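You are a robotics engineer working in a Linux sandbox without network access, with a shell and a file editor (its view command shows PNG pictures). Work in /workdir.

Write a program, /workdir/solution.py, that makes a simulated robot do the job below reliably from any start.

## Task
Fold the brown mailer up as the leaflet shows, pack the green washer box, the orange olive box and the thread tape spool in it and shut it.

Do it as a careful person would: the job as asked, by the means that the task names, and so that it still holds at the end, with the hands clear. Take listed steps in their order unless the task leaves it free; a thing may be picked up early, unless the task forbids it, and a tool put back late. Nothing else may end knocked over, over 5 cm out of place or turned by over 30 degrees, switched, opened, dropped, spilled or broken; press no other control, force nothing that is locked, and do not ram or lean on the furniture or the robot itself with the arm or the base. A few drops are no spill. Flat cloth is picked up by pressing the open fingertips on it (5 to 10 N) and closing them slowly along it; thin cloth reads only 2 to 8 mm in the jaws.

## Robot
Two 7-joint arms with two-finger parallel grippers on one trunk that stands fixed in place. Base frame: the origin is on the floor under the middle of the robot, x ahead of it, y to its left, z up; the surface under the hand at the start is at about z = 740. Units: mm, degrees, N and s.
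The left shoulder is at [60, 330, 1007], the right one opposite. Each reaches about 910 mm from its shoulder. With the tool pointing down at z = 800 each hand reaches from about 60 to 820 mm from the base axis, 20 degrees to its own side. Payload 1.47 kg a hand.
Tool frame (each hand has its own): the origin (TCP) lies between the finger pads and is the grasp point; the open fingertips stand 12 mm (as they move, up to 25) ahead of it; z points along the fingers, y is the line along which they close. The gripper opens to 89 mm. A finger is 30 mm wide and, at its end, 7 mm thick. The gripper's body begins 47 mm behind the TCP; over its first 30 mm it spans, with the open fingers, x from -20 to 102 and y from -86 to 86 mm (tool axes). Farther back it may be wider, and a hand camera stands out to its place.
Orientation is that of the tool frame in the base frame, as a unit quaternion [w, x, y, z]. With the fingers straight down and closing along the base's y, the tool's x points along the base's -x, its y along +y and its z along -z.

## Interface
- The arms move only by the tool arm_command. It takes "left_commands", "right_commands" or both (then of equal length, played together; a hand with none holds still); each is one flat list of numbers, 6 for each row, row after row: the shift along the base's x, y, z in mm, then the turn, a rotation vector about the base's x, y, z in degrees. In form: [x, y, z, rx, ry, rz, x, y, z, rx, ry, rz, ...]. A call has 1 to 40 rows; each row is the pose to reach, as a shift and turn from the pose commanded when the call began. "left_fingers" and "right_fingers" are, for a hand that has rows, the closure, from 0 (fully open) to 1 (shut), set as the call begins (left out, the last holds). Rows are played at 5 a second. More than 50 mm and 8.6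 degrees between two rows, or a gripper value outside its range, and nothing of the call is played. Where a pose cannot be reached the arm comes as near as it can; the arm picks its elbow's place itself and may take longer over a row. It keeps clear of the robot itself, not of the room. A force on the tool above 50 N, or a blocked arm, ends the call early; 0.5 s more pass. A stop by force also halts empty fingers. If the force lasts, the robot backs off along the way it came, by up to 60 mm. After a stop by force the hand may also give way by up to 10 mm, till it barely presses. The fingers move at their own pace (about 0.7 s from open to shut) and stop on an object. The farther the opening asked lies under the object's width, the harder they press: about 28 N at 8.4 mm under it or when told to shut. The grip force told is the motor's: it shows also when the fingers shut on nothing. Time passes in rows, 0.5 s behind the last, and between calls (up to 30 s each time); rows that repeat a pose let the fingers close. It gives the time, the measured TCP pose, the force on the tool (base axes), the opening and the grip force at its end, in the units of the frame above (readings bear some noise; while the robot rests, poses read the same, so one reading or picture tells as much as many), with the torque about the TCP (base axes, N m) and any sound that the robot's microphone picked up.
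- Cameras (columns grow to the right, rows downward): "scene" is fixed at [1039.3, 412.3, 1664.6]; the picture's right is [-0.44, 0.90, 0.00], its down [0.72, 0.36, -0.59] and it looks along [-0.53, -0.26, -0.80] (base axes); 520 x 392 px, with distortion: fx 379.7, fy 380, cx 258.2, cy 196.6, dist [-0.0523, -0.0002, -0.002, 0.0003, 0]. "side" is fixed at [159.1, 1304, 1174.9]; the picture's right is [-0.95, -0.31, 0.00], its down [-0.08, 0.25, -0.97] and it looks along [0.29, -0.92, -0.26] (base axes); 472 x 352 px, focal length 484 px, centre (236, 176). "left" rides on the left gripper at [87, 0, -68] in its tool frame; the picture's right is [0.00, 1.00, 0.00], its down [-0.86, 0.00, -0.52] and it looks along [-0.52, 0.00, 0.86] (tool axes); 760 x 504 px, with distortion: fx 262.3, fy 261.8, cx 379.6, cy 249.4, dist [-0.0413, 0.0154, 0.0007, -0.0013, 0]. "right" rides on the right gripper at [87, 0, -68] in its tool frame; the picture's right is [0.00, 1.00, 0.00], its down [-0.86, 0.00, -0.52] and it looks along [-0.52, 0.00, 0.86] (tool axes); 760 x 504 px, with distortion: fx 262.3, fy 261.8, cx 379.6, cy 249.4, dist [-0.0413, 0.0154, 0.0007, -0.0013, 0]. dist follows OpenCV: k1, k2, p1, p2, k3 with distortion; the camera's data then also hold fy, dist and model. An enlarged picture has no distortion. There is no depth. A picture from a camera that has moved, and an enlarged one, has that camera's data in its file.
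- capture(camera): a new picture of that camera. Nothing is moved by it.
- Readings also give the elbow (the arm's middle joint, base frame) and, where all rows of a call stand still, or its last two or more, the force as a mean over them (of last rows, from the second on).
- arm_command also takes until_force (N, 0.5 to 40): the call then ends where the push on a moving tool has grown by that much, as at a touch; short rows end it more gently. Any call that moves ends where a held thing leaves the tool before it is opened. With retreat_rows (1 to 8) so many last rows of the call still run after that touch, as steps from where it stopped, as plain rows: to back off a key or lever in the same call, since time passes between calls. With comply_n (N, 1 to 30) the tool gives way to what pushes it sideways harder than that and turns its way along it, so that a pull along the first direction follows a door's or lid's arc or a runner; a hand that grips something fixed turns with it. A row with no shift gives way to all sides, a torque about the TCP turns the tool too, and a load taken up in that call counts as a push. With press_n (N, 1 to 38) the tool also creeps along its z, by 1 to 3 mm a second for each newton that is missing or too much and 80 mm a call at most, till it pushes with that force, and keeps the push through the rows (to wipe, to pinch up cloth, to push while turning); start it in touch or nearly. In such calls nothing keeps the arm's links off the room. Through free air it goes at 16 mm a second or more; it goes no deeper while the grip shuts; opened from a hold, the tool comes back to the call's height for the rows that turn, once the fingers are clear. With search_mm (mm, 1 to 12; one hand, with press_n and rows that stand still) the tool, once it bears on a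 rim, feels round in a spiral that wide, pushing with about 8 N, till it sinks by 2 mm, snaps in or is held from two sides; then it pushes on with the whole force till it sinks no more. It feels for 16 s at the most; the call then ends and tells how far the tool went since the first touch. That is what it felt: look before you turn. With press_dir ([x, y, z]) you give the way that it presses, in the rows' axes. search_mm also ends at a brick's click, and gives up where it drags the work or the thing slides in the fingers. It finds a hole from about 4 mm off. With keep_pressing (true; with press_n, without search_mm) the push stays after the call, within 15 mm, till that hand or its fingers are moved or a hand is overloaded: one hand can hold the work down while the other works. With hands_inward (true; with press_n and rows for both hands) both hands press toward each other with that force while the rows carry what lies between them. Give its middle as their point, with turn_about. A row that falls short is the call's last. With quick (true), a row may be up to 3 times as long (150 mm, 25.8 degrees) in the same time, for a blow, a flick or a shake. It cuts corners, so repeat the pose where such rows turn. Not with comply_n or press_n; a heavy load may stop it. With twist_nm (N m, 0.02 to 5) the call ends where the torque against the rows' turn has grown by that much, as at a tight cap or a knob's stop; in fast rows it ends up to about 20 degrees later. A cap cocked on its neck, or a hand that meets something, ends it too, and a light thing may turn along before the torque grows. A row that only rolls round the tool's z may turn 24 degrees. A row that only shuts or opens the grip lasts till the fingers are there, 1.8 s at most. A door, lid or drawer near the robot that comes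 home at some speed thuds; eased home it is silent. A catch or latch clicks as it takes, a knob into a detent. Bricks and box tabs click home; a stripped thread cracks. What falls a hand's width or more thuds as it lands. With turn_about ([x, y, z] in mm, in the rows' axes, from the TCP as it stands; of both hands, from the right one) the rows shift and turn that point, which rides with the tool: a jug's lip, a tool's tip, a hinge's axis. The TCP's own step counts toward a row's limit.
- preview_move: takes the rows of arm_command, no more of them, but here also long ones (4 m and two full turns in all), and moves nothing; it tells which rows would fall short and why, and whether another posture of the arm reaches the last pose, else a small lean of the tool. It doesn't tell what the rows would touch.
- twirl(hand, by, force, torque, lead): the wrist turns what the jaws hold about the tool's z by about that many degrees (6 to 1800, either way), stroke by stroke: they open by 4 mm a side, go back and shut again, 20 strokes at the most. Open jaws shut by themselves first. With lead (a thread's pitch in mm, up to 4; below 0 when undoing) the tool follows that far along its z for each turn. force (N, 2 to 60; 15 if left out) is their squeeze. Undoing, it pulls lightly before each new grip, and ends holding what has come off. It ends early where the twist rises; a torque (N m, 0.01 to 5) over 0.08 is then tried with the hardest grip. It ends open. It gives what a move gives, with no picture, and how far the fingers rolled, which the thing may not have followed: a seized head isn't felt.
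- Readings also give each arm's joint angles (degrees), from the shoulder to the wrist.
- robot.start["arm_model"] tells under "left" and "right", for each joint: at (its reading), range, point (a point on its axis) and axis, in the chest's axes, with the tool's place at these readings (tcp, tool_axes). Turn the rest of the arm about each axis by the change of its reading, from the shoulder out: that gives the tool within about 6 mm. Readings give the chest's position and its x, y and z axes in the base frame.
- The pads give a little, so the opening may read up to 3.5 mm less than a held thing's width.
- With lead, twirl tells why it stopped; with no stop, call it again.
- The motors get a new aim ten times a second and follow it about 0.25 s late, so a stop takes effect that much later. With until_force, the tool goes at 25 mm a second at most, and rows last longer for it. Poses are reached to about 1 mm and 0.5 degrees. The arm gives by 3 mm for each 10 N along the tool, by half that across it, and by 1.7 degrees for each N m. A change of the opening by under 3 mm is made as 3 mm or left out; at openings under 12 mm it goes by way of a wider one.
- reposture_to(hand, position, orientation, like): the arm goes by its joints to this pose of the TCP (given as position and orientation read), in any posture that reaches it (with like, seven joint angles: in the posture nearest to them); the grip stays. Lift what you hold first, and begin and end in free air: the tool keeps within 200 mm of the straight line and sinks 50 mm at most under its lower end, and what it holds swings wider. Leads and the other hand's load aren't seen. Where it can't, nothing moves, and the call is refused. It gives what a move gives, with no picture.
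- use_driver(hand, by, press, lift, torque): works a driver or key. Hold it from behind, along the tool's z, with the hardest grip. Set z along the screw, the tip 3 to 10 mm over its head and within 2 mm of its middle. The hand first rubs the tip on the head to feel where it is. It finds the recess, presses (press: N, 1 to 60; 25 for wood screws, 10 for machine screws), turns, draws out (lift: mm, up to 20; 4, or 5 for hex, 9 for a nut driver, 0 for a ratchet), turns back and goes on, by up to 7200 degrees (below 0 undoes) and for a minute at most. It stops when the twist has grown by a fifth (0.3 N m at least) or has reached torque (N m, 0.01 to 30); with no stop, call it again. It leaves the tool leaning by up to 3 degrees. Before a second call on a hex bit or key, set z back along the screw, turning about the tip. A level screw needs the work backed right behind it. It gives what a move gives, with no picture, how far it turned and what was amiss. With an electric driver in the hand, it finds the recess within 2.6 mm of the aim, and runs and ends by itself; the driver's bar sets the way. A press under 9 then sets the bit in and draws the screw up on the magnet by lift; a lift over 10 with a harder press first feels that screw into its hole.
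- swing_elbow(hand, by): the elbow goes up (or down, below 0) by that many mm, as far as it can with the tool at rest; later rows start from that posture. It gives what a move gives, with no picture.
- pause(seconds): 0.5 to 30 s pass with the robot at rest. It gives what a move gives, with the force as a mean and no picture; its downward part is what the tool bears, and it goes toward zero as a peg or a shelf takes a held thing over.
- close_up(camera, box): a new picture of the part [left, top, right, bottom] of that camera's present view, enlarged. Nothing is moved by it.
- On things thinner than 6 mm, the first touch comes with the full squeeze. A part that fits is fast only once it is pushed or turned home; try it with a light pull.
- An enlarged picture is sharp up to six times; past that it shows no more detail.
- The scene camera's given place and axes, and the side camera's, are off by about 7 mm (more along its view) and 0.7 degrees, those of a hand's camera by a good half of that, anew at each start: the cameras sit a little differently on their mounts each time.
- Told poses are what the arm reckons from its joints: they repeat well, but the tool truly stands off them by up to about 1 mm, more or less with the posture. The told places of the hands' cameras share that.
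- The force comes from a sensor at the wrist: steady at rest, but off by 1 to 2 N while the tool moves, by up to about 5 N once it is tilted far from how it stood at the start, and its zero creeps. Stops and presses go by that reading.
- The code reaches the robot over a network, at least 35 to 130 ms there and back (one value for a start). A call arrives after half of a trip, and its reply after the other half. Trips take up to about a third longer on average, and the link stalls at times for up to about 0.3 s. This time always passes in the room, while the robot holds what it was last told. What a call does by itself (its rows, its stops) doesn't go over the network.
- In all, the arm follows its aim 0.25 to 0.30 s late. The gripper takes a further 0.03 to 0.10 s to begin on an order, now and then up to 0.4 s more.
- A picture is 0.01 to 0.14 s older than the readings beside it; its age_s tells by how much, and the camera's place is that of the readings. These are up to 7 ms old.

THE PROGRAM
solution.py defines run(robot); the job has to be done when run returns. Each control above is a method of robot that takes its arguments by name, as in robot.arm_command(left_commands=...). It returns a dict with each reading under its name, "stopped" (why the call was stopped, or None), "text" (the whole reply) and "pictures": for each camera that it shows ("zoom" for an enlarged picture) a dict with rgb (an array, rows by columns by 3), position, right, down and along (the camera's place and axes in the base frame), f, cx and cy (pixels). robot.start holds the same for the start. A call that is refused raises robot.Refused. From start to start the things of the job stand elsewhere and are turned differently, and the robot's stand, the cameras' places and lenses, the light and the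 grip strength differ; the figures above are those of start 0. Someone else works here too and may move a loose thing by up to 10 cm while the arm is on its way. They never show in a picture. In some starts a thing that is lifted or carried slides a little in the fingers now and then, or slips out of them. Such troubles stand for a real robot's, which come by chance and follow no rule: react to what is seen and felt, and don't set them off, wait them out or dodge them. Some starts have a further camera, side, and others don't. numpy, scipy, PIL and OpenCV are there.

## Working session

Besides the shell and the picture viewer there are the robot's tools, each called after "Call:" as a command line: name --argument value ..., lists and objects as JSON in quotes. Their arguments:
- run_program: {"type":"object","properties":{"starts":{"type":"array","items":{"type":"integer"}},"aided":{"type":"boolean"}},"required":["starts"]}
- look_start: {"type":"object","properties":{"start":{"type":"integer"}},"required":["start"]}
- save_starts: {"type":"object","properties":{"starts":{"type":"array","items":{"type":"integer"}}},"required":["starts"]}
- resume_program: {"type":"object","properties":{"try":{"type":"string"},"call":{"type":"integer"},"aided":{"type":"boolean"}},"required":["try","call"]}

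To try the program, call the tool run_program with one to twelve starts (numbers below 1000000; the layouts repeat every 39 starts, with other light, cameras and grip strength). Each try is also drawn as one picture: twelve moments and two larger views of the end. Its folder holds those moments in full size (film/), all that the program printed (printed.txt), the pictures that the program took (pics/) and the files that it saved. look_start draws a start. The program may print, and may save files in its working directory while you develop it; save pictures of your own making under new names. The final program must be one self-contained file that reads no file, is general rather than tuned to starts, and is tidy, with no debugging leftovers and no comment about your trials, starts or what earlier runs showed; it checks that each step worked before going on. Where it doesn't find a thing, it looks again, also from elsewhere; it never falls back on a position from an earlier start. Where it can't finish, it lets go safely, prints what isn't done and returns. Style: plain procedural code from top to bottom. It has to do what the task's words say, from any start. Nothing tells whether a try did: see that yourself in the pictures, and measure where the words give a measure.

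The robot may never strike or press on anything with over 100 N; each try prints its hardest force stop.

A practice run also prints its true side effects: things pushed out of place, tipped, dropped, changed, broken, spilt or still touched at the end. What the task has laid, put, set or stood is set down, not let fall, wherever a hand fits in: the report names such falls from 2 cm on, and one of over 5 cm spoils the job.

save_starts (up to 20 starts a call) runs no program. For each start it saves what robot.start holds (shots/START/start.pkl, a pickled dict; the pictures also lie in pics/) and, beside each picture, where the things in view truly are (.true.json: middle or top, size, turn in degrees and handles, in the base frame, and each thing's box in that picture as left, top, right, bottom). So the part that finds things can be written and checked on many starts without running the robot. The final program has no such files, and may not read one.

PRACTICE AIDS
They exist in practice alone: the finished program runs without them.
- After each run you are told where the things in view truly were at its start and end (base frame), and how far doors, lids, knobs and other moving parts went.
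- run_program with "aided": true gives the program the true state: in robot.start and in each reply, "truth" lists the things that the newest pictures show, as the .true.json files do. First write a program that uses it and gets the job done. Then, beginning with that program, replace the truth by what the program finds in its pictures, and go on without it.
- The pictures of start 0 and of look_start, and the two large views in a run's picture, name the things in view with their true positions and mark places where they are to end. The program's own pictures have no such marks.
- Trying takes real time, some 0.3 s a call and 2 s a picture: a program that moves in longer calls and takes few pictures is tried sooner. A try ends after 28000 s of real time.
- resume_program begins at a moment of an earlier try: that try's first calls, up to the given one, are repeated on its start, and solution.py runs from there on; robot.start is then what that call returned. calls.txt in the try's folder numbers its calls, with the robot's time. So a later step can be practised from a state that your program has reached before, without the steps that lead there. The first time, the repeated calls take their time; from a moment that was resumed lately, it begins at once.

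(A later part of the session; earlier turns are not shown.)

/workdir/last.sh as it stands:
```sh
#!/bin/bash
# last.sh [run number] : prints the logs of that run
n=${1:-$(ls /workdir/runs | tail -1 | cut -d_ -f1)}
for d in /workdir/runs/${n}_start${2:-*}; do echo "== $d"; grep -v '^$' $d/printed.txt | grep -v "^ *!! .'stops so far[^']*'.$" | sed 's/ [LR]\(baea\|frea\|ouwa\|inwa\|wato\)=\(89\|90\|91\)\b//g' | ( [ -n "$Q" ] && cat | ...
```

```bash
cd /workdir && cat see.py
```

```text
# ---------------------------------------------------------------- seeing

def ramp_up(values, low, high):
    return np.clip((values - low) / (high - low), 0, 1)


def project(view, points, mount=None):
    mount = state['mounts'][view['hand']] if mount is None else mount
    camera = view['pose'] @ pose(mount[:3], rot(mount[3:]))
    local = (np.asarray(points, float) - camera[:3, 3]) @ camera[:3, :3]
    return local[..., :2] / np.maximum(local[..., 2:], 10) * view['focal'] + view['centre']


def sample(field, pixels):
    pixels = np.asarray(pixels, np.float32)
    return cv2.remap(field, pixels[..., 0], pixels[..., 1], cv2.INTER_LINEAR, borderValue=(np.nan,) * 4)


def from_above(view, field, z=TABLE):
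    """A field of the picture laid onto the table's grid."""
    return sample(view[field], project(view, np.dstack([GRID, np.full(GRID.shape[:2], z)])))


def at_place(grid, place):
    return grid[tuple(np.clip(np.int32((place[:2] - GRID[0, 0]) / CELL), 0, np.array(grid.shape) - 1))]


def view_of(hand, picture):
    """A picture without distortion, with its colours told against the table's."""
    focal, centre = np.array([picture['f'], picture.get('fy', picture['f'])]), np.array([picture['cx'], picture['cy']])
    lens = np.array([[focal[0], 0, centre[0]], [0, focal[1], centre[1]], [0, 0, 1]])
    rgb = cv2.undistort(picture['rgb'], lens, picture.get('dist', np.zeros(5)))
    rgb = cv2.GaussianBlur(rgb.astype(np.float32), (0, 0), 0.7) + 4
    red, green, blue = np.log(rgb).transpose(2, 0, 1)
    view = {'hand': hand, 'focal': focal, 'centre': centre, 'light': green,
            'pose': pose(picture['position'], np.column_stack([picture[k] for k in ('right', 'down', 'along')])),
            'hue': np.dstack([red - blue, 2 * green - red - blue, green])}
    if hand not in state['casts']:
        hues = from_above(view, 'hue')[(np.abs(GRID - [600, 0]) < [170, 400]).all(2)]
        hues = hues[hues[:, 2] > np.nanmedian(hues[:, 2]) - 0.4]
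        state['casts'][hand] = np.median(hues[np.abs(hues[:, 0] - np.percentile(hues[:, 0], 25)) < 0.1], 0)
    warm, verdant, light = (view['hue'] - state['casts'][hand]).astype(np.float32).transpose(2, 0, 1)
    orange = ramp_up(warm - 3 * verdant, 0.35, 0.6) * ramp_up(warm, 0.3, 0.5)
    card = ramp_up(warm, 0.22, 0.38) * (1 - orange)
    hidden = ramp_up(-light, 0.7, 1.0) * (1 - ramp_up(np.hypot(warm, verdant), 0.25, 0.4))
    around = cv2.medianBlur(np.uint8(np.clip(rgb[::4, ::4, 1], 0, 255)), 31)
    bare = np.float32((np.abs(warm) < 0.15) & (np.abs(verdant) < 0.12) & (light > -0.7))
    view.update({'warm': warm, 'bare': bare, 'card': card, 'hidden': hidden, 'fit': 2 * card - 1 + hidden,
                 'brown': rgb[..., 0] - rgb[..., 2] * np.float32(np.exp(state['casts'][hand][0])),
                 'bright': ramp_up(green - np.log(cv2.resize(around, green.shape[::-1]) + np.float32(1)), 0.03, 0.15),
                 'orange olive box': orange,
                 'green washer box': ramp_up(verdant - np.maximum(warm, 0), 0.15, 0.4),
                 'thread tape spool': ramp_up(-warm, 0.12, 0.3) * ramp_up(-verdant, -0.1, 0)})
    return view


def look(*hands):
    return [view_of(h, seen(state['robot'].capture(camera=h))['pictures'][h]) for h in hands]


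def covered(shape, bodies):
    """The part of a picture that these convex bodies, given by their corners' pixels, cover."""
    mask = np.zeros(shape, np.float32)
    for corners in bodies:
        cv2.fillConvexPoly(mask, cv2.convexHull(np.int32(corners * 16)), 1, shift=4)
    return mask


def climb(score, values, steps, rounds):
    """The values near these with the best score, found in ever smaller steps."""
    values, best = np.array(values, float), score(values)
    for scale in 0.5 ** np.arange(rounds):
        better = True
        while better:
            better = False
            for step in np.vstack([np.diag(steps), -np.diag(steps)]) * scale:
                value = score(values + step)
                if value > best:
                    values, best, better = values + step, value, True
    return best, values


def panels_at(values, free):
    """Every panel's pose, for the mailer's place followed by the angles of the free creases."""
    angles, poses = dict(fold, **dict(zip(free, values[3:]))), {'base': lying(*values[:3])}
    for name, (parent, out, at) in CREASES.items():
        poses[name] = poses[parent] @ turn_about(out * at, np.array([out[1], -out[0], 0]) * angles[name])
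    return poses


def slabs(poses):
    return [apply(poses[name], [(x, y, z) for x, y in outline for z in (-CARD / 2, CARD / 2)]) for name, outline in OUTLINES.items()]


def rough_fit(views, guesses, free=()):
    fields = [cv2.resize(v['fit'], None, fx=1 / 3, fy=1 / 3, interpolation=cv2.INTER_AREA) for v in views]

    def score(values):
        bodies = slabs(panels_at(values, free))
        corners, cuts = np.vstack(bodies), np.cumsum([len(b) for b in bodies])[:-1]
        return sum((field * covered(field.shape, np.split((project(view, corners) - 1) / 3, cuts))).sum()
                   for view, field in zip(views, fields))

    steps = np.array([16, 16, 8] + [12] * len(free))
    tries = [climb(score, guess, steps * 2, 2) for guess in guesses]
    return climb(score, max(tries, key=lambda t: t[0])[1], steps / 2, 3)[1]


def outline_matches(view, poses, reach):
    """Points on the model's outline, each with its normal in the picture and the card's edge found along it, if any."""
    mask = covered(view['card'].shape, [project(view, body) for body in slabs(poses)])
    offsets = np.arange(-reach - 3, reach + 3.1, 0.5)
    matches = {}
    for name, outline in OUTLINES.items():
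        corners = np.c_[outline, np.zeros(len(outline))]
        sides = [(a + (b - a) * t, unit(b - a)) for a, b in zip(corners, np.roll(corners, -1, 0))
                 for t in (np.arange(np.linalg.norm(b - a) // 6) + 0.5) / (np.linalg.norm(b - a) // 6)]
        points, tangents = np.array(sides).transpose(1, 0, 2)
        pixels, ahead, middle, upper = (project(view, apply(poses[name], p))
                                        for p in (points, points + tangents, corners.mean(0), points + Z))
        normals = (ahead - pixels)[:, ::-1] * [1, -1]
        normals *= np.sign(((pixels - middle) * normals).sum(1, keepdims=True)) / (np.linalg.norm(normals, axis=1, keepdims=True) + 1e-9)
        points[:, 2] = np.sign(((upper - pixels) * normals).sum(1)) * CARD / 2
        pixels = project(view, apply(poses[name], points))
        lines = pixels[:, None] + offsets[:, None] * normals[:, None]
        card, brown = sample(view['card'], lines), sample(view['brown'], lines)
        open_to_view = (sample(mask, lines)[:, offsets > 2].max(1) == 0) & (sample(view['hidden'], lines).mean(1) < 0.2)
        steps = np.nan_to_num(card[:, :-8] - card[:, 8:]) * ramp_up(brown[:, :-8] - brown[:, 8:], 0, 200) ** 0.3
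        found = np.full(len(points), np.nan)
        for i, k in enumerate(np.clip(steps.argmax(1) + 4, 6, len(offsets) - 7)):
            if card[i, k - 6] > 0.6 and card[i, k + 6] < 0.4 and brown[i, k - 6] > brown[i, k + 6]:
                found[i] = offsets[k - 6] - 0.25 + ramp_up(brown[i, k - 6:k + 7], brown[i, k + 6], brown[i, k - 6]).sum() / 2
        matches[name] = tuple(a[open_to_view] for a in (points, normals, (pixels * normals).sum(1) + found))
    return matches


def misses(view, poses, matches, mount=None):
    """How many pixels the model's outline lies outside the edges that were found."""
    points = np.vstack([apply(poses[name], m[0]) for name, m in matches.items()])
    normals, edges = (np.concatenate([m[k] for m in matches.values()]) for k in (1, 2))
    return (project(view, points, mount) * normals).sum(1) - edges


def fine_fit(views, values, free=()):
    """The values that lay the model's outline on the card's edges, and the share of it that meets them."""
    for reach in (8, 4, 3):
        matches = [outline_matches(v, panels_at(values, free), reach) for v in views]

        def errors(trial):
            poses = panels_at(trial, free)
            return np.concatenate([misses(v, poses, m) for v, m in zip(views, matches)])

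        values = least_squares(lambda t: np.r_[np.nan_to_num(errors(t)), (t - values) * 0.1], values, loss='soft_l1', max_nfev=8).x
    return values, (np.abs(errors(values)) < 2).sum() / max(len(errors(values)), 60)


def blank_guesses(views):
    card = np.nan_to_num(np.fmax.reduce([from_above(v, 'card') for v in views]))
    middle = GRID.reshape(-1, 2)[cv2.GaussianBlur(card, (0, 0), 80 / CELL).argmax()]
    return [(*(middle - rot(Z * yaw)[:2, 1] * 50), yaw) for yaw in range(-180, 180, 45)]


def calibrate(pairs):
    """Finds how the hands' cameras sit on their mounts, from pairs of views of the flat blank."""
    places = [rough_fit(views, blank_guesses(views)) for views in pairs]
    values = np.r_[np.zeros(12), np.ravel(places)]
    for reach in (10, 6, 3, 3):
        matches = [[outline_matches(v, panels_at(p, ()), reach) for v in views] for views, p in zip(pairs, places)]

        def errors(trial):
            mounts, parts = dict(zip(HANDS, trial[:12].reshape(2, 6))), [trial[:12] / ([3] * 3 + [0.3] * 3 + [3] * 3 + [0.3] * 3)]
            for views, found, place in zip(pairs, matches, trial[12:].reshape(-1, 3)):
                poses = panels_at(place, ())
                parts += [misses(v, poses, m, mounts[v['hand']]) for v, m in zip(views, found)]
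            return np.nan_to_num(np.concatenate(parts))

        values = least_squares(errors, values, loss='soft_l1', max_nfev=8).x
        state['mounts'], places = dict(zip(HANDS, values[:12].reshape(2, 6))), values[12:].reshape(-1, 3)
    return places[-1]


def find_edge(views):
    """The x of the table's near edge."""
    steps = []
    for view in views:
        rows = np.arange(220, 520.0)
        points = np.dstack([*np.meshgrid(rows, np.arange(-330, 500, 6.0), indexing='ij'), np.full((len(rows), 139), TABLE)])
        pixels = project(view, points)
        warm, light = (cv2.blur(sample(view[k], pixels), (3, 1)) for k in ('warm', 'light'))
        step = np.abs(light[6:] - light[:-6]) + 2 * (warm[:-6] - warm[6:])
        beyond = np.roll(sample(view['bare'], pixels), -12, 0)[3:-3] > 0.5
        steps.append(np.where(beyond & (warm[:-6] < 0.35), np.clip(step, -0.5, 0.5), 0))
    strength = np.nansum(np.hstack(steps), 1)
    return rows[3:-3][np.convolve(strength, np.ones(3), 'same').argmax()]


def map_table(views):
    """Notes where the table is, as far as the work reaches back, and where it is bare."""
    bare, card = (np.nan_to_num(np.fmax.reduce([from_above(v, k) for v in views])) > 0.5 for k in ('bare', 'card'))
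    near = np.abs(GRID[..., 0] - state['edge'] - 235) < 235
    parts = cv2.connectedComponents(cv2.morphologyEx(np.uint8((bare | card) & near), cv2.MORPH_OPEN, np.ones((5, 5))))[1]
    largest = np.argwhere(parts == np.bincount(parts[parts > 0]).argmax())
    state['table'] = cv2.erode(covered(bare.shape, [largest[:, ::-1]]), np.ones((9, 15)))
    state['bare'] = bare * state['table']


def thing_score(name, view, place, floor):
    """How well a thing fits there: its sides show its colour, its top that colour or a glare, and it lies free."""
    length, width = THINGS[name]
    turns = np.arange(0, 360, 20)
    shape = np.c_[cos(turns), sin(turns)] if length == width else np.array([[1, 1], [1, -1], [-1, 1], [-1, -1]])
    top, foot, middle, wide = (project(view, apply(lying(*place, floor + z), np.c_[shape * [length, width] * size, shape[:, 0] * 0]))
                               for z, size in ((THING_HEIGHT, 0.5), (0, 0.5), (THING_HEIGHT, 0.22), (THING_HEIGHT / 2, 0.85)))
    low, high = np.clip([wide.min(0) - 8, wide.max(0) + 8], 0, view['card'].shape[::-1]).astype(int)
    if (high - low < 4).any() or not at_place(state['table'], place):
        return -1.0
    tint, bright, hidden, light = (view[k][low[1]:high[1], low[0]:high[0]] for k in (name, 'bright', 'hidden', 'light'))
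    hole, face, body, zone = (covered(tint.shape, [np.vstack(parts) - low]) for parts in ([middle], [top], [top, foot], [top, foot, wide]))
    gain = (body - face) * (3 * tint - 1 + hidden * (1 - tint)) - (zone - body) * tint
    if length == width:
        white = (light * (face - hole)).sum() / ((face - hole).sum() + 1)
        gain += (face - hole) * (0.6 * bright - tint - 2 * ramp_up(white - light, 0.1, 0.4)) + 3 * hole * (ramp_up(white - light, 0.05, 0.4) - 0.3)
    else:
        gain += face * (np.maximum(tint, 0.6 * bright) - 0.15)
    return gain.sum() / max(cv2.contourArea(cv2.convexHull(np.float32(np.vstack([top, foot])))), 100)


def find_thing(name, views, floor=TABLE):
    """A thing's place (x, y, yaw) on the table or on the mailer's floor, or None."""
    best = 0.0, None
    for view in views:
        tint = np.nan_to_num(from_above(view, name, floor + THING_HEIGHT / 2))
        blobs = cv2.GaussianBlur(tint, (0, 0), 14 / CELL) - 2 * cv2.GaussianBlur(tint, (0, 0), 45 / CELL)
        if THINGS[name][0] == THINGS[name][1]:
            light = from_above(view, 'light', floor + THING_HEIGHT)
            rings = cv2.erode(light, RING) - cv2.GaussianBlur(light, (0, 0), 5 / CELL)
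            blobs = np.fmax(blobs, rings)
        blobs *= state['table']
        peaks = np.argwhere((blobs == cv2.dilate(blobs, np.ones((25, 25)))) & (blobs > 0.003))

        def score(place):
            return thing_score(name, view, place, floor)

        for peak in sorted(map(tuple, peaks), key=lambda p: -blobs[p])[:4]:
            guesses = [(*(GRID[peak] + [dx, dy]), yaw) for dx in (-20, 0, 20) for dy in (-20, 0, 20) for yaw in range(0, 180, 30)]
            tries = [climb(score, guess, [8, 8, 16], 4) for guess in sorted(guesses, key=score)[-3:]]
            tries.append(climb(score, max(tries, key=lambda t: t[0])[1] + [0, 0, 90], [8, 8, 16], 4))
            best = max([best] + tries, key=lambda t: t[0])
    state['best'] = best[0]
    return best[1] if best[0] > (0.42 if THINGS[name][0] == THINGS[name][1] else 0.2) else None
```

```bash
cd /workdir && ls runs | tail -12; ls runs/034_start16; Q=1 W=300 ./last.sh 034 16 | head -80; head -50 runs/034_start16/calls.txt | cut -c1-200
```

```text
032_start14
032_start28
032_start7
033_start14
033_start28
033_start7
034_start0
034_start15
034_start16
034_start28
034_start33
034_start7
calls.txt
film
film.png
pics
printed.txt
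sheet.png
shots.pkl
solution.py
== /workdir/runs/034_start16
@ survey t=12.4 match 0.99 [483.7 11.1 -80.3] ERR [0.1 0.1 0.4] edge 331.0 mounts [[-0.8, -1.6, -2.2, 0.1, -0.1, -0.1], [-0.7, -0.3, 0.7, -0.1, 0.6, -0.3]] | g [500 381 116] ERR [-1. 3.] -1 | o [653 260 176] ERR [-1. 1.] 1 | t [535 -312 110] ERR [1. 0.] 0
@ orange olive box t=23.0 | o [655 259 -4] s0.70 ERR [1. 0.] 1
grasped t=28.4 | l tip [-215.4 211. 2.] err [-0. 0.3 -0.1] 0.1d F [-0.3 -0.3 0.1] op 0.0
@ orange olive box t=33.4 | o [707 323 178] s0.69 ERR [0. 1.] 0
@ orange olive box t=36.2 | o [707 322 178] s0.72 ERR [0. 0.] 0
grasped t=41.8 | l tip [-269. 272.7 3.2] err [-0.3 0.1 0.2] 0.3d F [-0.1 -0. -0.2] op 42.0
set down t=47.7 | l tip [-279.3 257.3 3.1] err [0. 0. 0.] 0.0d F [0.2 0.1 0.2] op 42.0
@ orange olive box t=50.9 | o [690 331 178] s0.72 ERR [0. 1.] 0
@ mailer t=56.5 match 1.00 [483.5 11.4 -80.3] ERR [-0.1 0.4 0.4]
pressed t=63.0 | l tip [-84.4 43.5 0.7] err [0. 0. 0.] 0.0d F [-4. -4.9 13.] op 0.0 | r tip [85.3 37.4 0.3] err [0. 0. 0.] 0.0d F [2.3 -5.5 12.5] op 0.0
 !! ['stops so far: 1, the hardest at 50 N', 'stopped in row 9 (left hand): the force on the tool passed its limit at 50 N (the readings are from after the stop); the commanded pose is now the mea']
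@ meant t=67.7 [421. 15. -90.]
@ mailer t=73.1 match 0.99 [420.2 20. -95.3] ERR [0.2 0. 0.4]
pressed t=79.2 | l tip [-83.8 17.4 0.7] err [0. 0. 0.] 0.0d F [-2. -3.6 12.7] op 0.0 | r tip [85.6 19.8 0.6] err [0. 0. 0.] 0.0d F [4. -4.3 13.] op 0.0
@ meant t=84.5 [421. 15. -90.]
@ mailer t=89.6 match 0.99 [425.2 13.9 -89.5] ERR [-0.1 0.5 0.3]
@ mailer t=107.3 match 0.97 [424.5 14. -89.4] ERR [-0.9 0.5 0.4]
gripped t=119.6 | l tip [-30.1 96. 5.7] err [2.7 4.8 13.5] 1.0d F [-0.6 -0.5 20.2] op 61.9 | r tip [35.2 -4. 138.5] err [0.2 -0.4 3.5] 0.2d F [2.6 -3.9 5.4] op 3.1
 !! ['stops so far: 1, the hardest at 50 N', 'stopped in row 1 (left hand): the held thing left the tool; the commanded pose is now the measured one']
down t=133.8 | r tip [34.9 -55.1 39.5] err [0.1 1.2 4.7] 0.7d F [-0. -0.6 2.3] op 2.9
raised ANG bawa=35 frwa=88 ([426.0, 13.0, 742.0], -90.0, 1)
@ mailer t=147.9 match 0.92 [419.2 -0.2 -90.2] ERR [0. 1.4 0.2] bawa=32/33
wing t=156.1 | l tip [-102.5 161.7 66.9] err [0.6 -0.4 0.5] 0.3d F [0.3 0.1 -0.3] op 2.9
page t=165.2 | l tip [-104.3 -36.1 86.1] err [-1.2 2.7 4.4] 1.7d F [-2.2 2.5 9.4] op 3.1 | r tip [35.5 -83.5 30.] err [0.6 -0.5 3.3] 0.4d F [2.3 -3.6 -0.3] op 3.1
page ANG frwa=50 Lbaea=-5 li=-7 ([417.0, -1.0, 742.0], -90.0, 0)
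walls ANG bawa=62 frwa=70 ([418.0, -1.0, 741.0], -91.0, 0)
@ mailer t=182.0 match 0.98 [417.4 1.1 -90.3] ERR [-0.2 2.3 0.3] frwa=72/70 bawa=63/62 li=-2/-1
front wall t=191.6 | r tip [41.7 -58.3 35.7] err [-0.3 -0.2 1.] 0.2d F [0.1 -0.1 1.5] op 2.9
ear t=203.8 | l tip [-59.9 45.6 33.4] err [-0.5 -0.5 0.1] 0.2d F [-0.9 -0.1 0.6] op 0.0
ear t=217.6 | l tip [-62.1 -33.1 23.1] err [-0.3 0.1 0.6] 0.2d F [-0.7 0.9 -0.4] op 0.0
@ mailer t=229.1 match 0.96 [419.8 -2.9 -90.1] ERR [1.7 -1.4 -0.] frwa=71/71 bawa=62 li=-2
front wall t=237.1 | l tip [-42.4 -58.8 34.7] err [-0.4 -0. 0.] 0.2d F [0.2 -0.2 0.2] op 2.9
ear t=249.5 | r tip [59.4 45.4 33.7] err [0.1 -0.5 0.4] 0.4d F [1.2 0.1 1.] op 0.0
ear t=263.4 | r tip [61.9 -33.1 23.1] err [0.1 0. 0.6] 0.3d F [1.1 1.3 0.] op 0.0
ears ANG bawa=58 frwa=90 Lbaea=72 Lfrea=81 Rbaea=73 Rfrea=82 ([420.0, -1.0, 742.0], -90.0, 0)
ears t=277.4 | r tip [90.6 13.7 28.4] err [0. -0.4 -0.5] 0.2d F [-1.3 -0.4 1.] op 3.1
pushed t=279.4 | r tip [87.6 10.2 23.6] err [-2.8 3.7 10.6] 1.2d F [0.5 -1.5 19.4] op 2.9
pushed t=281.3 | r tip [87.4 6.2 14.] err [-3. 6.6 12.2] 1.2d F [-0.1 2. 21.2] op 3.1
pushed t=282.9 | r tip [86.7 4.7 8.8] err [-3.7 8.1 13.] 1.2d F [-0.1 4.1 22.5] op 3.1
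pushed t=284.4 | r tip [86.9 3.9 4.4] err [-3.5 9.2 13.6] 1.4d F [-0.2 5.4 22.9] op 3.1
settled t=287.5 | r tip [87.8 3.5 5.5] err [0.3 0.1 0.3] 0.1d F [0.2 -0.1 1.3] op 2.9
pinched ANG bawa=86 frwa=89 li=-13 ([422.0, 0.0, 742.0], -91.0, 0)
under ANG bawa=86 frwa=89 ([420.0, 0.0, 852.0], -90.0, 0)
plough t=321.1 | l tip [-66. -26.6 42.1] err [0.2 0.4 0.1] 0.4d F [-0.1 0. 1.1] op 60.0 | r tip [88. 3.3 6.4] err [0.4 -0.1 1.2] 0.2d F [2.2 0.1 5.4] op 3.1
squeezed t=325.9 | l tip [-89.7 -27. 9.4] err [0.3 0.1 2.1] 0.5d F [-1.1 0.3 5.8] op 3.1 | r tip [87.2 3.1 6.4] err [-0.3 -0.3 1.2] 0.3d F [1. -0.2 4.2] op 3.1
heard None t=328.4
side wall t=330.3 | l tip [-89.8 -28. 9.6] err [0.1 -0.8 2.3] 1.0d F [-0.7 -0.8 0.2] op 3.1
FAILED the side wall is not in the jaws
end t=330.3 | l tip [-89.8 -28. 9.6] err [0.1 -0.8 2.3] 1.0d F [-0.7 -0.8 0.2] op 3.1 q [18 9 18 145 -16 22 49] | r tip [87. 3.4 6.3] err [-0.5 -0. 1.1] 0.3d F [0.1 -0.3 3.6] op 3.1 q [13 14 20 137 -12 28 -138]
failed ANG bawa=86 frwa=89 Lbaea=92 Lfrea=92 Linwa=76 Lwato=105 ([418.0, -1.0, 742.0], -89.0, 0)
1 4.5 s reposture_to
2 6.2 s arm_command
3 6.2 s capture
4 6.4 s capture
5 10.7 s reposture_to
6 12.4 s arm_command
7 12.4 s capture
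8 12.6 s capture
9 21.6 s reposture_to
10 23.0 s arm_command
11 23.1 s capture
12 24.7 s arm_command
13 26.4 s arm_command
14 28.4 s arm_command
15 30.3 s arm_command
16 31.5 s arm_command
17 33.4 s arm_command
18 33.5 s capture
19 35.0 s reposture_to
20 36.2 s arm_command
21 36.3 s capture
22 38.4 s arm_command
23 40.0 s arm_command
24 41.8 s arm_command
25 43.2 s arm_command
26 44.2 s arm_command
27 45.1 s arm_command
28 47.7 s arm_command
29 49.4 s arm_command
30 50.9 s arm_command
31 50.9 s capture
32 52.8 s reposture_to
33 54.9 s reposture_to
34 56.5 s arm_command
35 56.6 s capture
36 56.8 s capture
37 59.3 s arm_command
38 60.6 s arm_command
39 63.0 s arm_command
40 65.4 s arm_command
41 66.4 s arm_command
42 67.7 s arm_command
43 69.2 s reposture_to
44 70.6 s reposture_to
45 73.1 s arm_command
46 73.2 s capture
47 73.3 s capture
48 75.5 s arm_command
49 76.7 s arm_command
50 79.2 s arm_command
```

View /workdir/runs/034_start16/sheet.png

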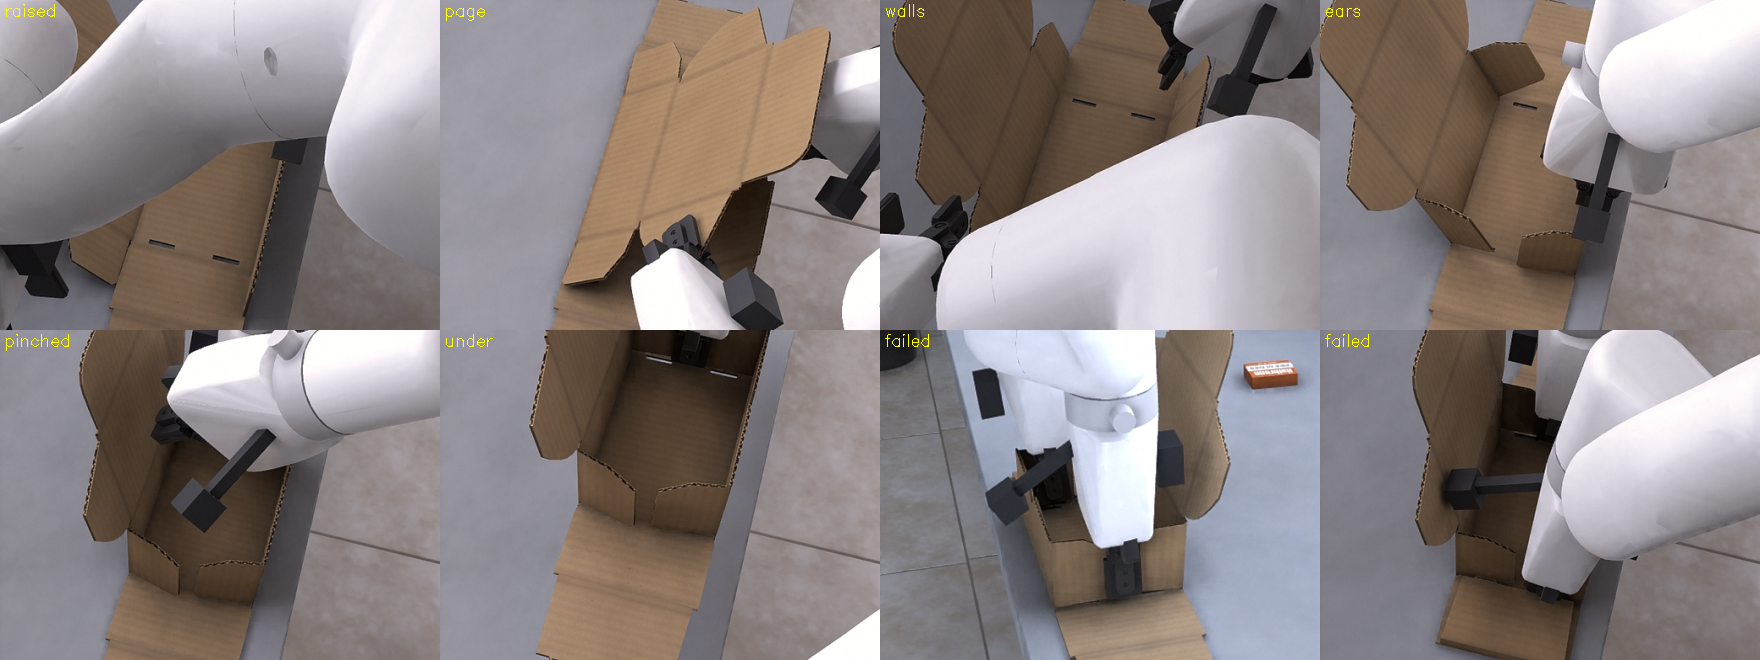

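```bash
cd /workdir && for s in 16 0 7 15 28 33; do echo == $s; grep -n "" runs/034_start$s/calls.txt | awk -F'[: ]' '$3>255 && $3<345 {printf "%s:%s:%s ", $2,$3,substr($5,1,4)}'; echo; done; G='pinched|under|plough|squeezed|heard|side wall|left ANG|right ANG|tray|failed|seated' W=260 ./last.sh 034
```

```text
== 16
138:255.3:repo 139:256.7:arm_ 140:258.9:arm_ 141:263.4:arm_ 142:267.2:arm_ 143:267.3:clos 144:271.7:repo 145:273.6:arm_ 146:275.4:arm_ 147:277.4:arm_ 148:279.4:arm_ 149:281.3:arm_ 150:282.9:arm_ 151:284.4:arm_ 152:286.2:arm_ 153:287.5:arm_ 154:289.4:arm_ 155:290.4:arm_ 156:293.6:repo 157:295.5:arm_ 158:299.1:arm_ 159:299.2:clos 160:302.5:repo 161:304.6:arm_ 162:306.8:arm_ 163:308.3:arm_ 164:308.4:clos 165:311.7:arm_ 166:316.7:arm_ 167:321.1:arm_ 168:322.4:arm_ 169:324.1:arm_ 170:325.9:arm_ 171:328.4:arm_ 172:330.3:arm_ 173:330.4:clos 174:331.2:clos 
== 0
137:256.3:arm_ 138:258.3:arm_ 139:260.1:arm_ 140:261.7:arm_ 141:263.1:arm_ 142:264.8:arm_ 143:266.0:arm_ 144:268.2:arm_ 145:269.3:arm_ 146:272.0:repo 147:273.8:arm_ 148:277.4:arm_ 149:277.5:clos 150:280.7:repo 151:282.6:arm_ 152:284.8:arm_ 153:286.2:arm_ 154:286.3:clos 155:289.6:arm_ 156:294.6:arm_ 157:298.3:arm_ 158:299.5:arm_ 159:301.1:arm_ 160:302.9:arm_ 161:304.9:arm_ 162:306.7:arm_ 163:306.7:clos 164:307.6:clos 
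== 7
122:255.4:repo 123:257.4:arm_ 124:259.2:arm_ 125:261.1:arm_ 126:263.2:arm_ 127:265.1:arm_ 128:266.8:arm_ 129:268.3:arm_ 130:270.1:arm_ 131:271.4:arm_ 132:273.3:arm_ 133:274.6:arm_ 134:277.7:repo 135:279.6:arm_ 136:283.3:arm_ 137:283.6:clos 138:286.6:repo 139:288.7:arm_ 140:291.0:arm_ 141:292.5:arm_ 142:292.6:clos 143:295.8:arm_ 144:300.9:arm_ 145:304.8:arm_ 146:306.1:arm_ 147:307.8:arm_ 148:309.7:arm_ 149:311.8:arm_ 150:313.7:arm_ 151:313.9:clos 152:314.7:clos 
== 15
133:256.9:arm_ 134:257.0:clos 135:261.6:repo 136:263.4:arm_ 137:265.2:arm_ 138:267.0:arm_ 139:268.9:arm_ 140:270.7:arm_ 141:272.3:arm_ 142:273.7:arm_ 143:275.5:arm_ 144:276.7:arm_ 145:278.5:arm_ 146:279.6:arm_ 147:282.8:repo 148:284.6:arm_ 149:289.0:arm_ 150:289.0:clos 151:292.0:repo 152:293.8:arm_ 153:296.0:arm_ 154:297.4:arm_ 155:297.4:clos 156:300.8:arm_ 157:305.8:arm_ 158:309.6:arm_ 159:311.0:arm_ 160:312.6:arm_ 161:313.9:arm_ 162:315.3:arm_ 163:322.9:arm_ 164:329.1:arm_ 165:329.2:clos 166:330.1:clos 
== 28
153:255.9:arm_ 154:259.0:arm_ 155:260.9:arm_ 156:263.4:arm_ 157:266.3:arm_ 158:267.9:arm_ 159:268.7:arm_ 160:271.0:arm_ 161:274.7:arm_ 162:274.9:clos 163:277.3:arm_ 164:280.4:arm_ 165:285.0:arm_ 166:287.8:repo 167:289.5:arm_ 168:289.6:capt 169:292.5:repo 170:294.4:arm_ 171:296.0:arm_ 172:297.9:arm_ 173:302.2:arm_ 174:304.9:arm_ 175:307.2:arm_ 176:307.5:clos 177:311.6:arm_ 178:313.4:arm_ 179:316.1:arm_ 180:317.2:arm_ 181:319.1:arm_ 182:320.2:arm_ 183:320.4:clos 184:322.6:repo 185:324.6:arm_ 186:324.7:capt 187:329.1:repo 188:330.7:arm_ 189:332.4:arm_ 190:334.3:arm_ 191:335.2:arm_ 192:337.0:repo 193:339.1:arm_ 194:341.2:arm_ 
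== 33
147:255.2:arm_ 148:257.2:arm_ 149:262.6:arm_ 150:266.4:arm_ 151:268.3:repo 152:269.7:arm_ 153:271.8:arm_ 154:276.2:arm_ 155:280.0:arm_ 156:281.9:arm_ 157:282.9:arm_ 158:285.1:arm_ 159:287.1:repo 160:288.9:arm_ 161:288.9:capt 162:291.4:repo 163:293.4:arm_ 164:295.0:arm_ 165:297.0:arm_ 166:297.8:arm_ 167:299.5:repo 168:301.5:arm_ 169:303.6:arm_ 170:309.1:arm_ 171:312.9:arm_ 172:314.8:repo 173:316.2:arm_ 174:319.0:arm_ 175:323.4:arm_ 176:327.2:arm_ 177:327.3:clos 178:331.7:repo 179:333.5:arm_ 180:335.4:arm_ 181:337.2:arm_ 182:339.2:arm_ 183:341.0:arm_ 184:342.6:arm_ 185:344.0:arm_ 
== /workdir/runs/034_start0
pinched ANG bawa=86 frwa=89 li=-13 ([444.0, 0.0, 742.0], -90.0, 0)
under ANG bawa=86 frwa=89 ([442.0, -1.0, 852.0], -90.0, 0)
plough t=298.3 | l tip [-65.9 -26.8 42.6] err [0.1 0.2 0.5] 0.3d F [-0.9 -0.1 0.7] op 60.5 | r tip [88.7 5.1 7.4] err [0.8 0.8 1.3] 0.1d F [2.3 0.2 4.5] op 3.2
squeezed t=302.9 | l tip [-89.7 -26.2 11.6] err [0.4 0.8 4.3] 0.6d F [-3. -1.3 11.2] op 3.2 | r tip [87.6 4.9 7.] err [-0.2 0.6 0.9] 0.3d F [0.6 1.5 2.7] op 3.2
heard None t=304.9
side wall t=306.7 | l tip [-90. -26.2 11.7] err [0.1 0.9 4.4] 0.8d F [-0.9 -0.7 0.3] op 3.2
FAILED the side wall is not in the jaws
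failed ANG bawa=87 frwa=90 Lbaea=92 Lfrea=92 Linwa=74 Lwato=104 ([441.0, -1.0, 742.0], -89.0, 0)
== /workdir/runs/034_start15
pinched ANG bawa=86 frwa=88 li=-12 ([495.0, -1.0, 741.0], -91.0, 0)
under ANG bawa=85 frwa=88 ([493.0, -1.0, 851.0], -90.0, 0)
plough t=309.6 | l tip [-68.1 -26.6 44.6] err [-2. 0.6 1.5] 0.3d F [-7.4 -0.7 5.2] op 65.2 | r tip [89.5 3.7 6.2] err [1.7 0.6 1.8] 0.4d F [3.7 0. 4.4] op 3.6
squeezed t=315.3 | l tip [-82.6 -23. 29.2] err [6.9 3.6 21.6] 1.6d F [-5. -10.9 39.8] op 33.6 | r tip [90.6 3.8 6.4] err [2.8 0.7 2.] 0.5d F [2.5 -0.6 0.6] op 3.6
heard None t=322.9
side wall t=329.1 | l tip [-82.6 -22.5 31.9] err [6.8 4. 24.5] 1.7d F [-2.4 0.3 1.] op 30.0
FAILED the side wall is not in the jaws
failed ANG bawa=85 frwa=88 Lfrea=86 Linwa=7 Louwa=37 Lwato=111 Rbaea=92 Rfrea=92 ([491.0, -5.0, 741.0], -88.0, 0)
== /workdir/runs/034_start16
pinched ANG bawa=86 frwa=89 li=-13 ([422.0, 0.0, 742.0], -91.0, 0)
under ANG bawa=86 frwa=89 ([420.0, 0.0, 852.0], -90.0, 0)
plough t=321.1 | l tip [-66. -26.6 42.1] err [0.2 0.4 0.1] 0.4d F [-0.1 0. 1.1] op 60.0 | r tip [88. 3.3 6.4] err [0.4 -0.1 1.2] 0.2d F [2.2 0.1 5.4] op 3.1
squeezed t=325.9 | l tip [-89.7 -27. 9.4] err [0.3 0.1 2.1] 0.5d F [-1.1 0.3 5.8] op 3.1 | r tip [87.2 3.1 6.4] err [-0.3 -0.3 1.2] 0.3d F [1. -0.2 4.2] op 3.1
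heard None t=328.4
side wall t=330.3 | l tip [-89.8 -28. 9.6] err [0.1 -0.8 2.3] 1.0d F [-0.7 -0.8 0.2] op 3.1
FAILED the side wall is not in the jaws
failed ANG bawa=86 frwa=89 Lbaea=92 Lfrea=92 Linwa=76 Lwato=105 ([418.0, -1.0, 742.0], -89.0, 0)
== /workdir/runs/034_start28
pinched ANG bawa=85 frwa=90 li=-13 ([420.0, 2.0, 742.0], -91.0, 1)
under ANG bawa=85 frwa=90 ([418.0, 2.0, 852.0], -91.0, 1)
plough t=466.1 | l tip [-65.6 -27.3 42.2] err [0.3 -0.2 0.1] 0.3d F [-0.7 -0.8 2.] op 60.5 | r tip [87.7 4.4 9.] err [-0.6 0. 1.2] 0.0d F [-0.1 0.4 3.2] op 3.3
squeezed t=472.5 | l tip [-90.5 -26.5 8.1] err [-0.6 0.4 1.1] 0.2d F [-1.4 0.6 4.9] op 9.2 | r tip [89.1 4.7 8.8] err [0.8 0.3 1.] 0.1d F [-0.4 -0.5 -0.4] op 3.3
heard None t=474.6
side wall t=476.4 | l tip [-91. -26.3 8.] err [-1. 0.7 1.] 0.1d F [-1. -0.1 0.3] op 9.2
left ANG bawa=85 frwa=90 Linwa=101 Lwato=79 ([418.0, 0.0, 742.0], -90.0, 0)
under ANG bawa=85 frwa=89 Linwa=101 Lwato=79 ([418.0, -1.0, 852.0], -90.0, 0)
 !! ['heard: click, click', 'stops so far: 7, the hardest at 50 N']
plough t=501.4 | l tip [-89.3 -26.3 7.9] err [0.6 0.7 0.9] 0.2d F [-0.7 0. 4.4] op 9.2 | r tip [65.7 -27.3 42.] err [-0.3 -0.2 -0.] 0.2d F [-0.9 -0.3 1.2] op 60.1
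squeezed t=506.2 | l tip [-89.7 -26.1 7.9] err [0.3 0.7 0.9] 0.5d F [-0.8 0.3 4.1] op 9.2 | r tip [90.9 -26.9 8.5] err [0.8 0.2 1.5] 0.3d F [1.5 -0.4 6.] op 9.2
heard None t=508.3
side wall t=510.2 | r tip [91.1 -27.3 8.4] err [1. -0.2 1.4] 0.3d F [-1. -0.5 -0.6] op 9.2
right ANG Linwa=100 Lwato=80 Rinwa=100 Rwato=80 ([418.0, -1.0, 741.0], -90.0, 0)
 !! ['heard: click, click', 'stops so far: 7, the hardest at 50 N']
seated t=532.8 | l tip [-88.3 -11.1 69.3] err [0. 0. 0.] 0.0d F [-4. -5.9 18.7] op 31.2 | r tip [89.4 -11.4 69.4] err [0. 0. 0.] 0.0d F [3.6 -6.2 18.8] op 31.7
tray ANG ([418.0, -1.0, 741.0], -90.0, 0)
side wall t=690.6 | r tip [90.6 -15. 28.2] err [0.6 -0.1 0.1] 0.3d F [-0.9 -0.5 -1.2] op 9.7
side wall t=740.7 | l tip [-90.4 -15. 27.7] err [-0.5 -0. -0.3] 0.2d F [-0.8 0.3 1.1] op 9.7
failed ANG bawa=89 frwa=90 Lliwi=57 Rliwi=92 tufl=57 ([419.0, -8.0, 741.0], -92.0, 0)
== /workdir/runs/034_start33
pinched ANG bawa=82 frwa=90 li=-10 ([420.0, 3.0, 743.0], -91.0, 1)
under ANG bawa=82 frwa=90 ([418.0, 3.0, 853.0], -90.0, 1)
plough t=379.0 | l tip [-66.3 -27.1 43.5] err [-0.4 -0.1 1.3] 0.2d F [-2.6 -0.4 3.6] op 61.2 | r tip [88.5 4.8 9.] err [0.5 0.2 1.] 0.2d F [1.4 0.1 3.1] op 3.2
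squeezed t=386.2 | l tip [-90.3 -27.2 6.5] err [-0.3 -0.2 -0.5] 0.2d F [-1.5 0.8 -0.2] op 9.2 | r tip [89.1 4.4 9.3] err [1.2 -0.1 1.3] 0.3d F [1.1 -0.5 0.4] op 3.2
heard None t=387.8
side wall t=389.6 | l tip [-90.4 -27. 6.7] err [-0.4 -0.1 -0.3] 0.3d F [-1.8 -0.1 -0.2] op 9.2
left ANG bawa=82 frwa=89 Linwa=113 Lwato=67 ([418.0, 2.0, 742.0], -90.0, 0)
under ANG bawa=82 frwa=89 Linwa=114 Lwato=66 ([418.0, 1.0, 854.0], -90.0, 0)
plough t=413.3 | l tip [-90.4 -26.5 6.8] err [-0.4 0.3 -0.2] 0.3d F [-2.7 0.4 -1.5] op 9.2 | r tip [66.3 -26.2 43.8] err [0.3 0.9 1.6] 0.1d F [2.7 -1. 4.1] op 61.2
squeezed t=418.9 | l tip [-90.1 -26.8 6.7] err [-0.1 0.1 -0.3] 0.2d F [0. 0.2 -0.4] op 9.2 | r tip [90.2 -27.7 7.2] err [0.3 -0.7 0.2] 0.1d F [-0.4 -0.3 0.1] op 9.2
heard None t=420.5
side wall t=422.3 | r tip [90.2 -27.8 7.1] err [0.3 -0.7 0.1] 0.2d F [0.1 -0.2 -0.2] op 9.2
failed ANG frwa=82 Linwa=117 Lwato=62 Rinwa=108 Rwato=72 ([383.0, -1.0, 841.0], -90.0, 28)
== /workdir/runs/034_start7
pinched ANG bawa=85 frwa=89 li=-12 ([495.0, -13.0, 742.0], -90.0, 0)
under ANG bawa=85 frwa=88 ([493.0, -13.0, 852.0], -90.0, 0)
plough t=304.8 | l tip [-66.5 -27.2 42.8] err [-0.5 -0.1 0.7] 0.2d F [-1.5 -0.5 1.] op 60.5 | r tip [87.5 3.7 7.3] err [-0.1 -0.3 1.6] 0.1d F [1.8 -0.1 2.8] op 3.2
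squeezed t=309.7 | l tip [-90.3 -26.4 10.5] err [-0.4 0.6 3.2] 0.4d F [-2.4 1. 6.8] op 3.2 | r tip [87.1 3.9 7.4] err [-0.4 -0.2 1.7] 0.3d F [0.4 0.2 2.3] op 3.2
heard None t=311.8
side wall t=313.7 | l tip [-90. -27.3 10.4] err [0. -0.3 3.1] 0.8d F [0.4 -0.3 0.6] op 3.2
FAILED the side wall is not in the jaws
failed ANG bawa=85 frwa=88 Lbaea=92 Lfrea=92 Linwa=75 Lwato=104 ([491.0, -13.0, 742.0], -88.0, 0)
```

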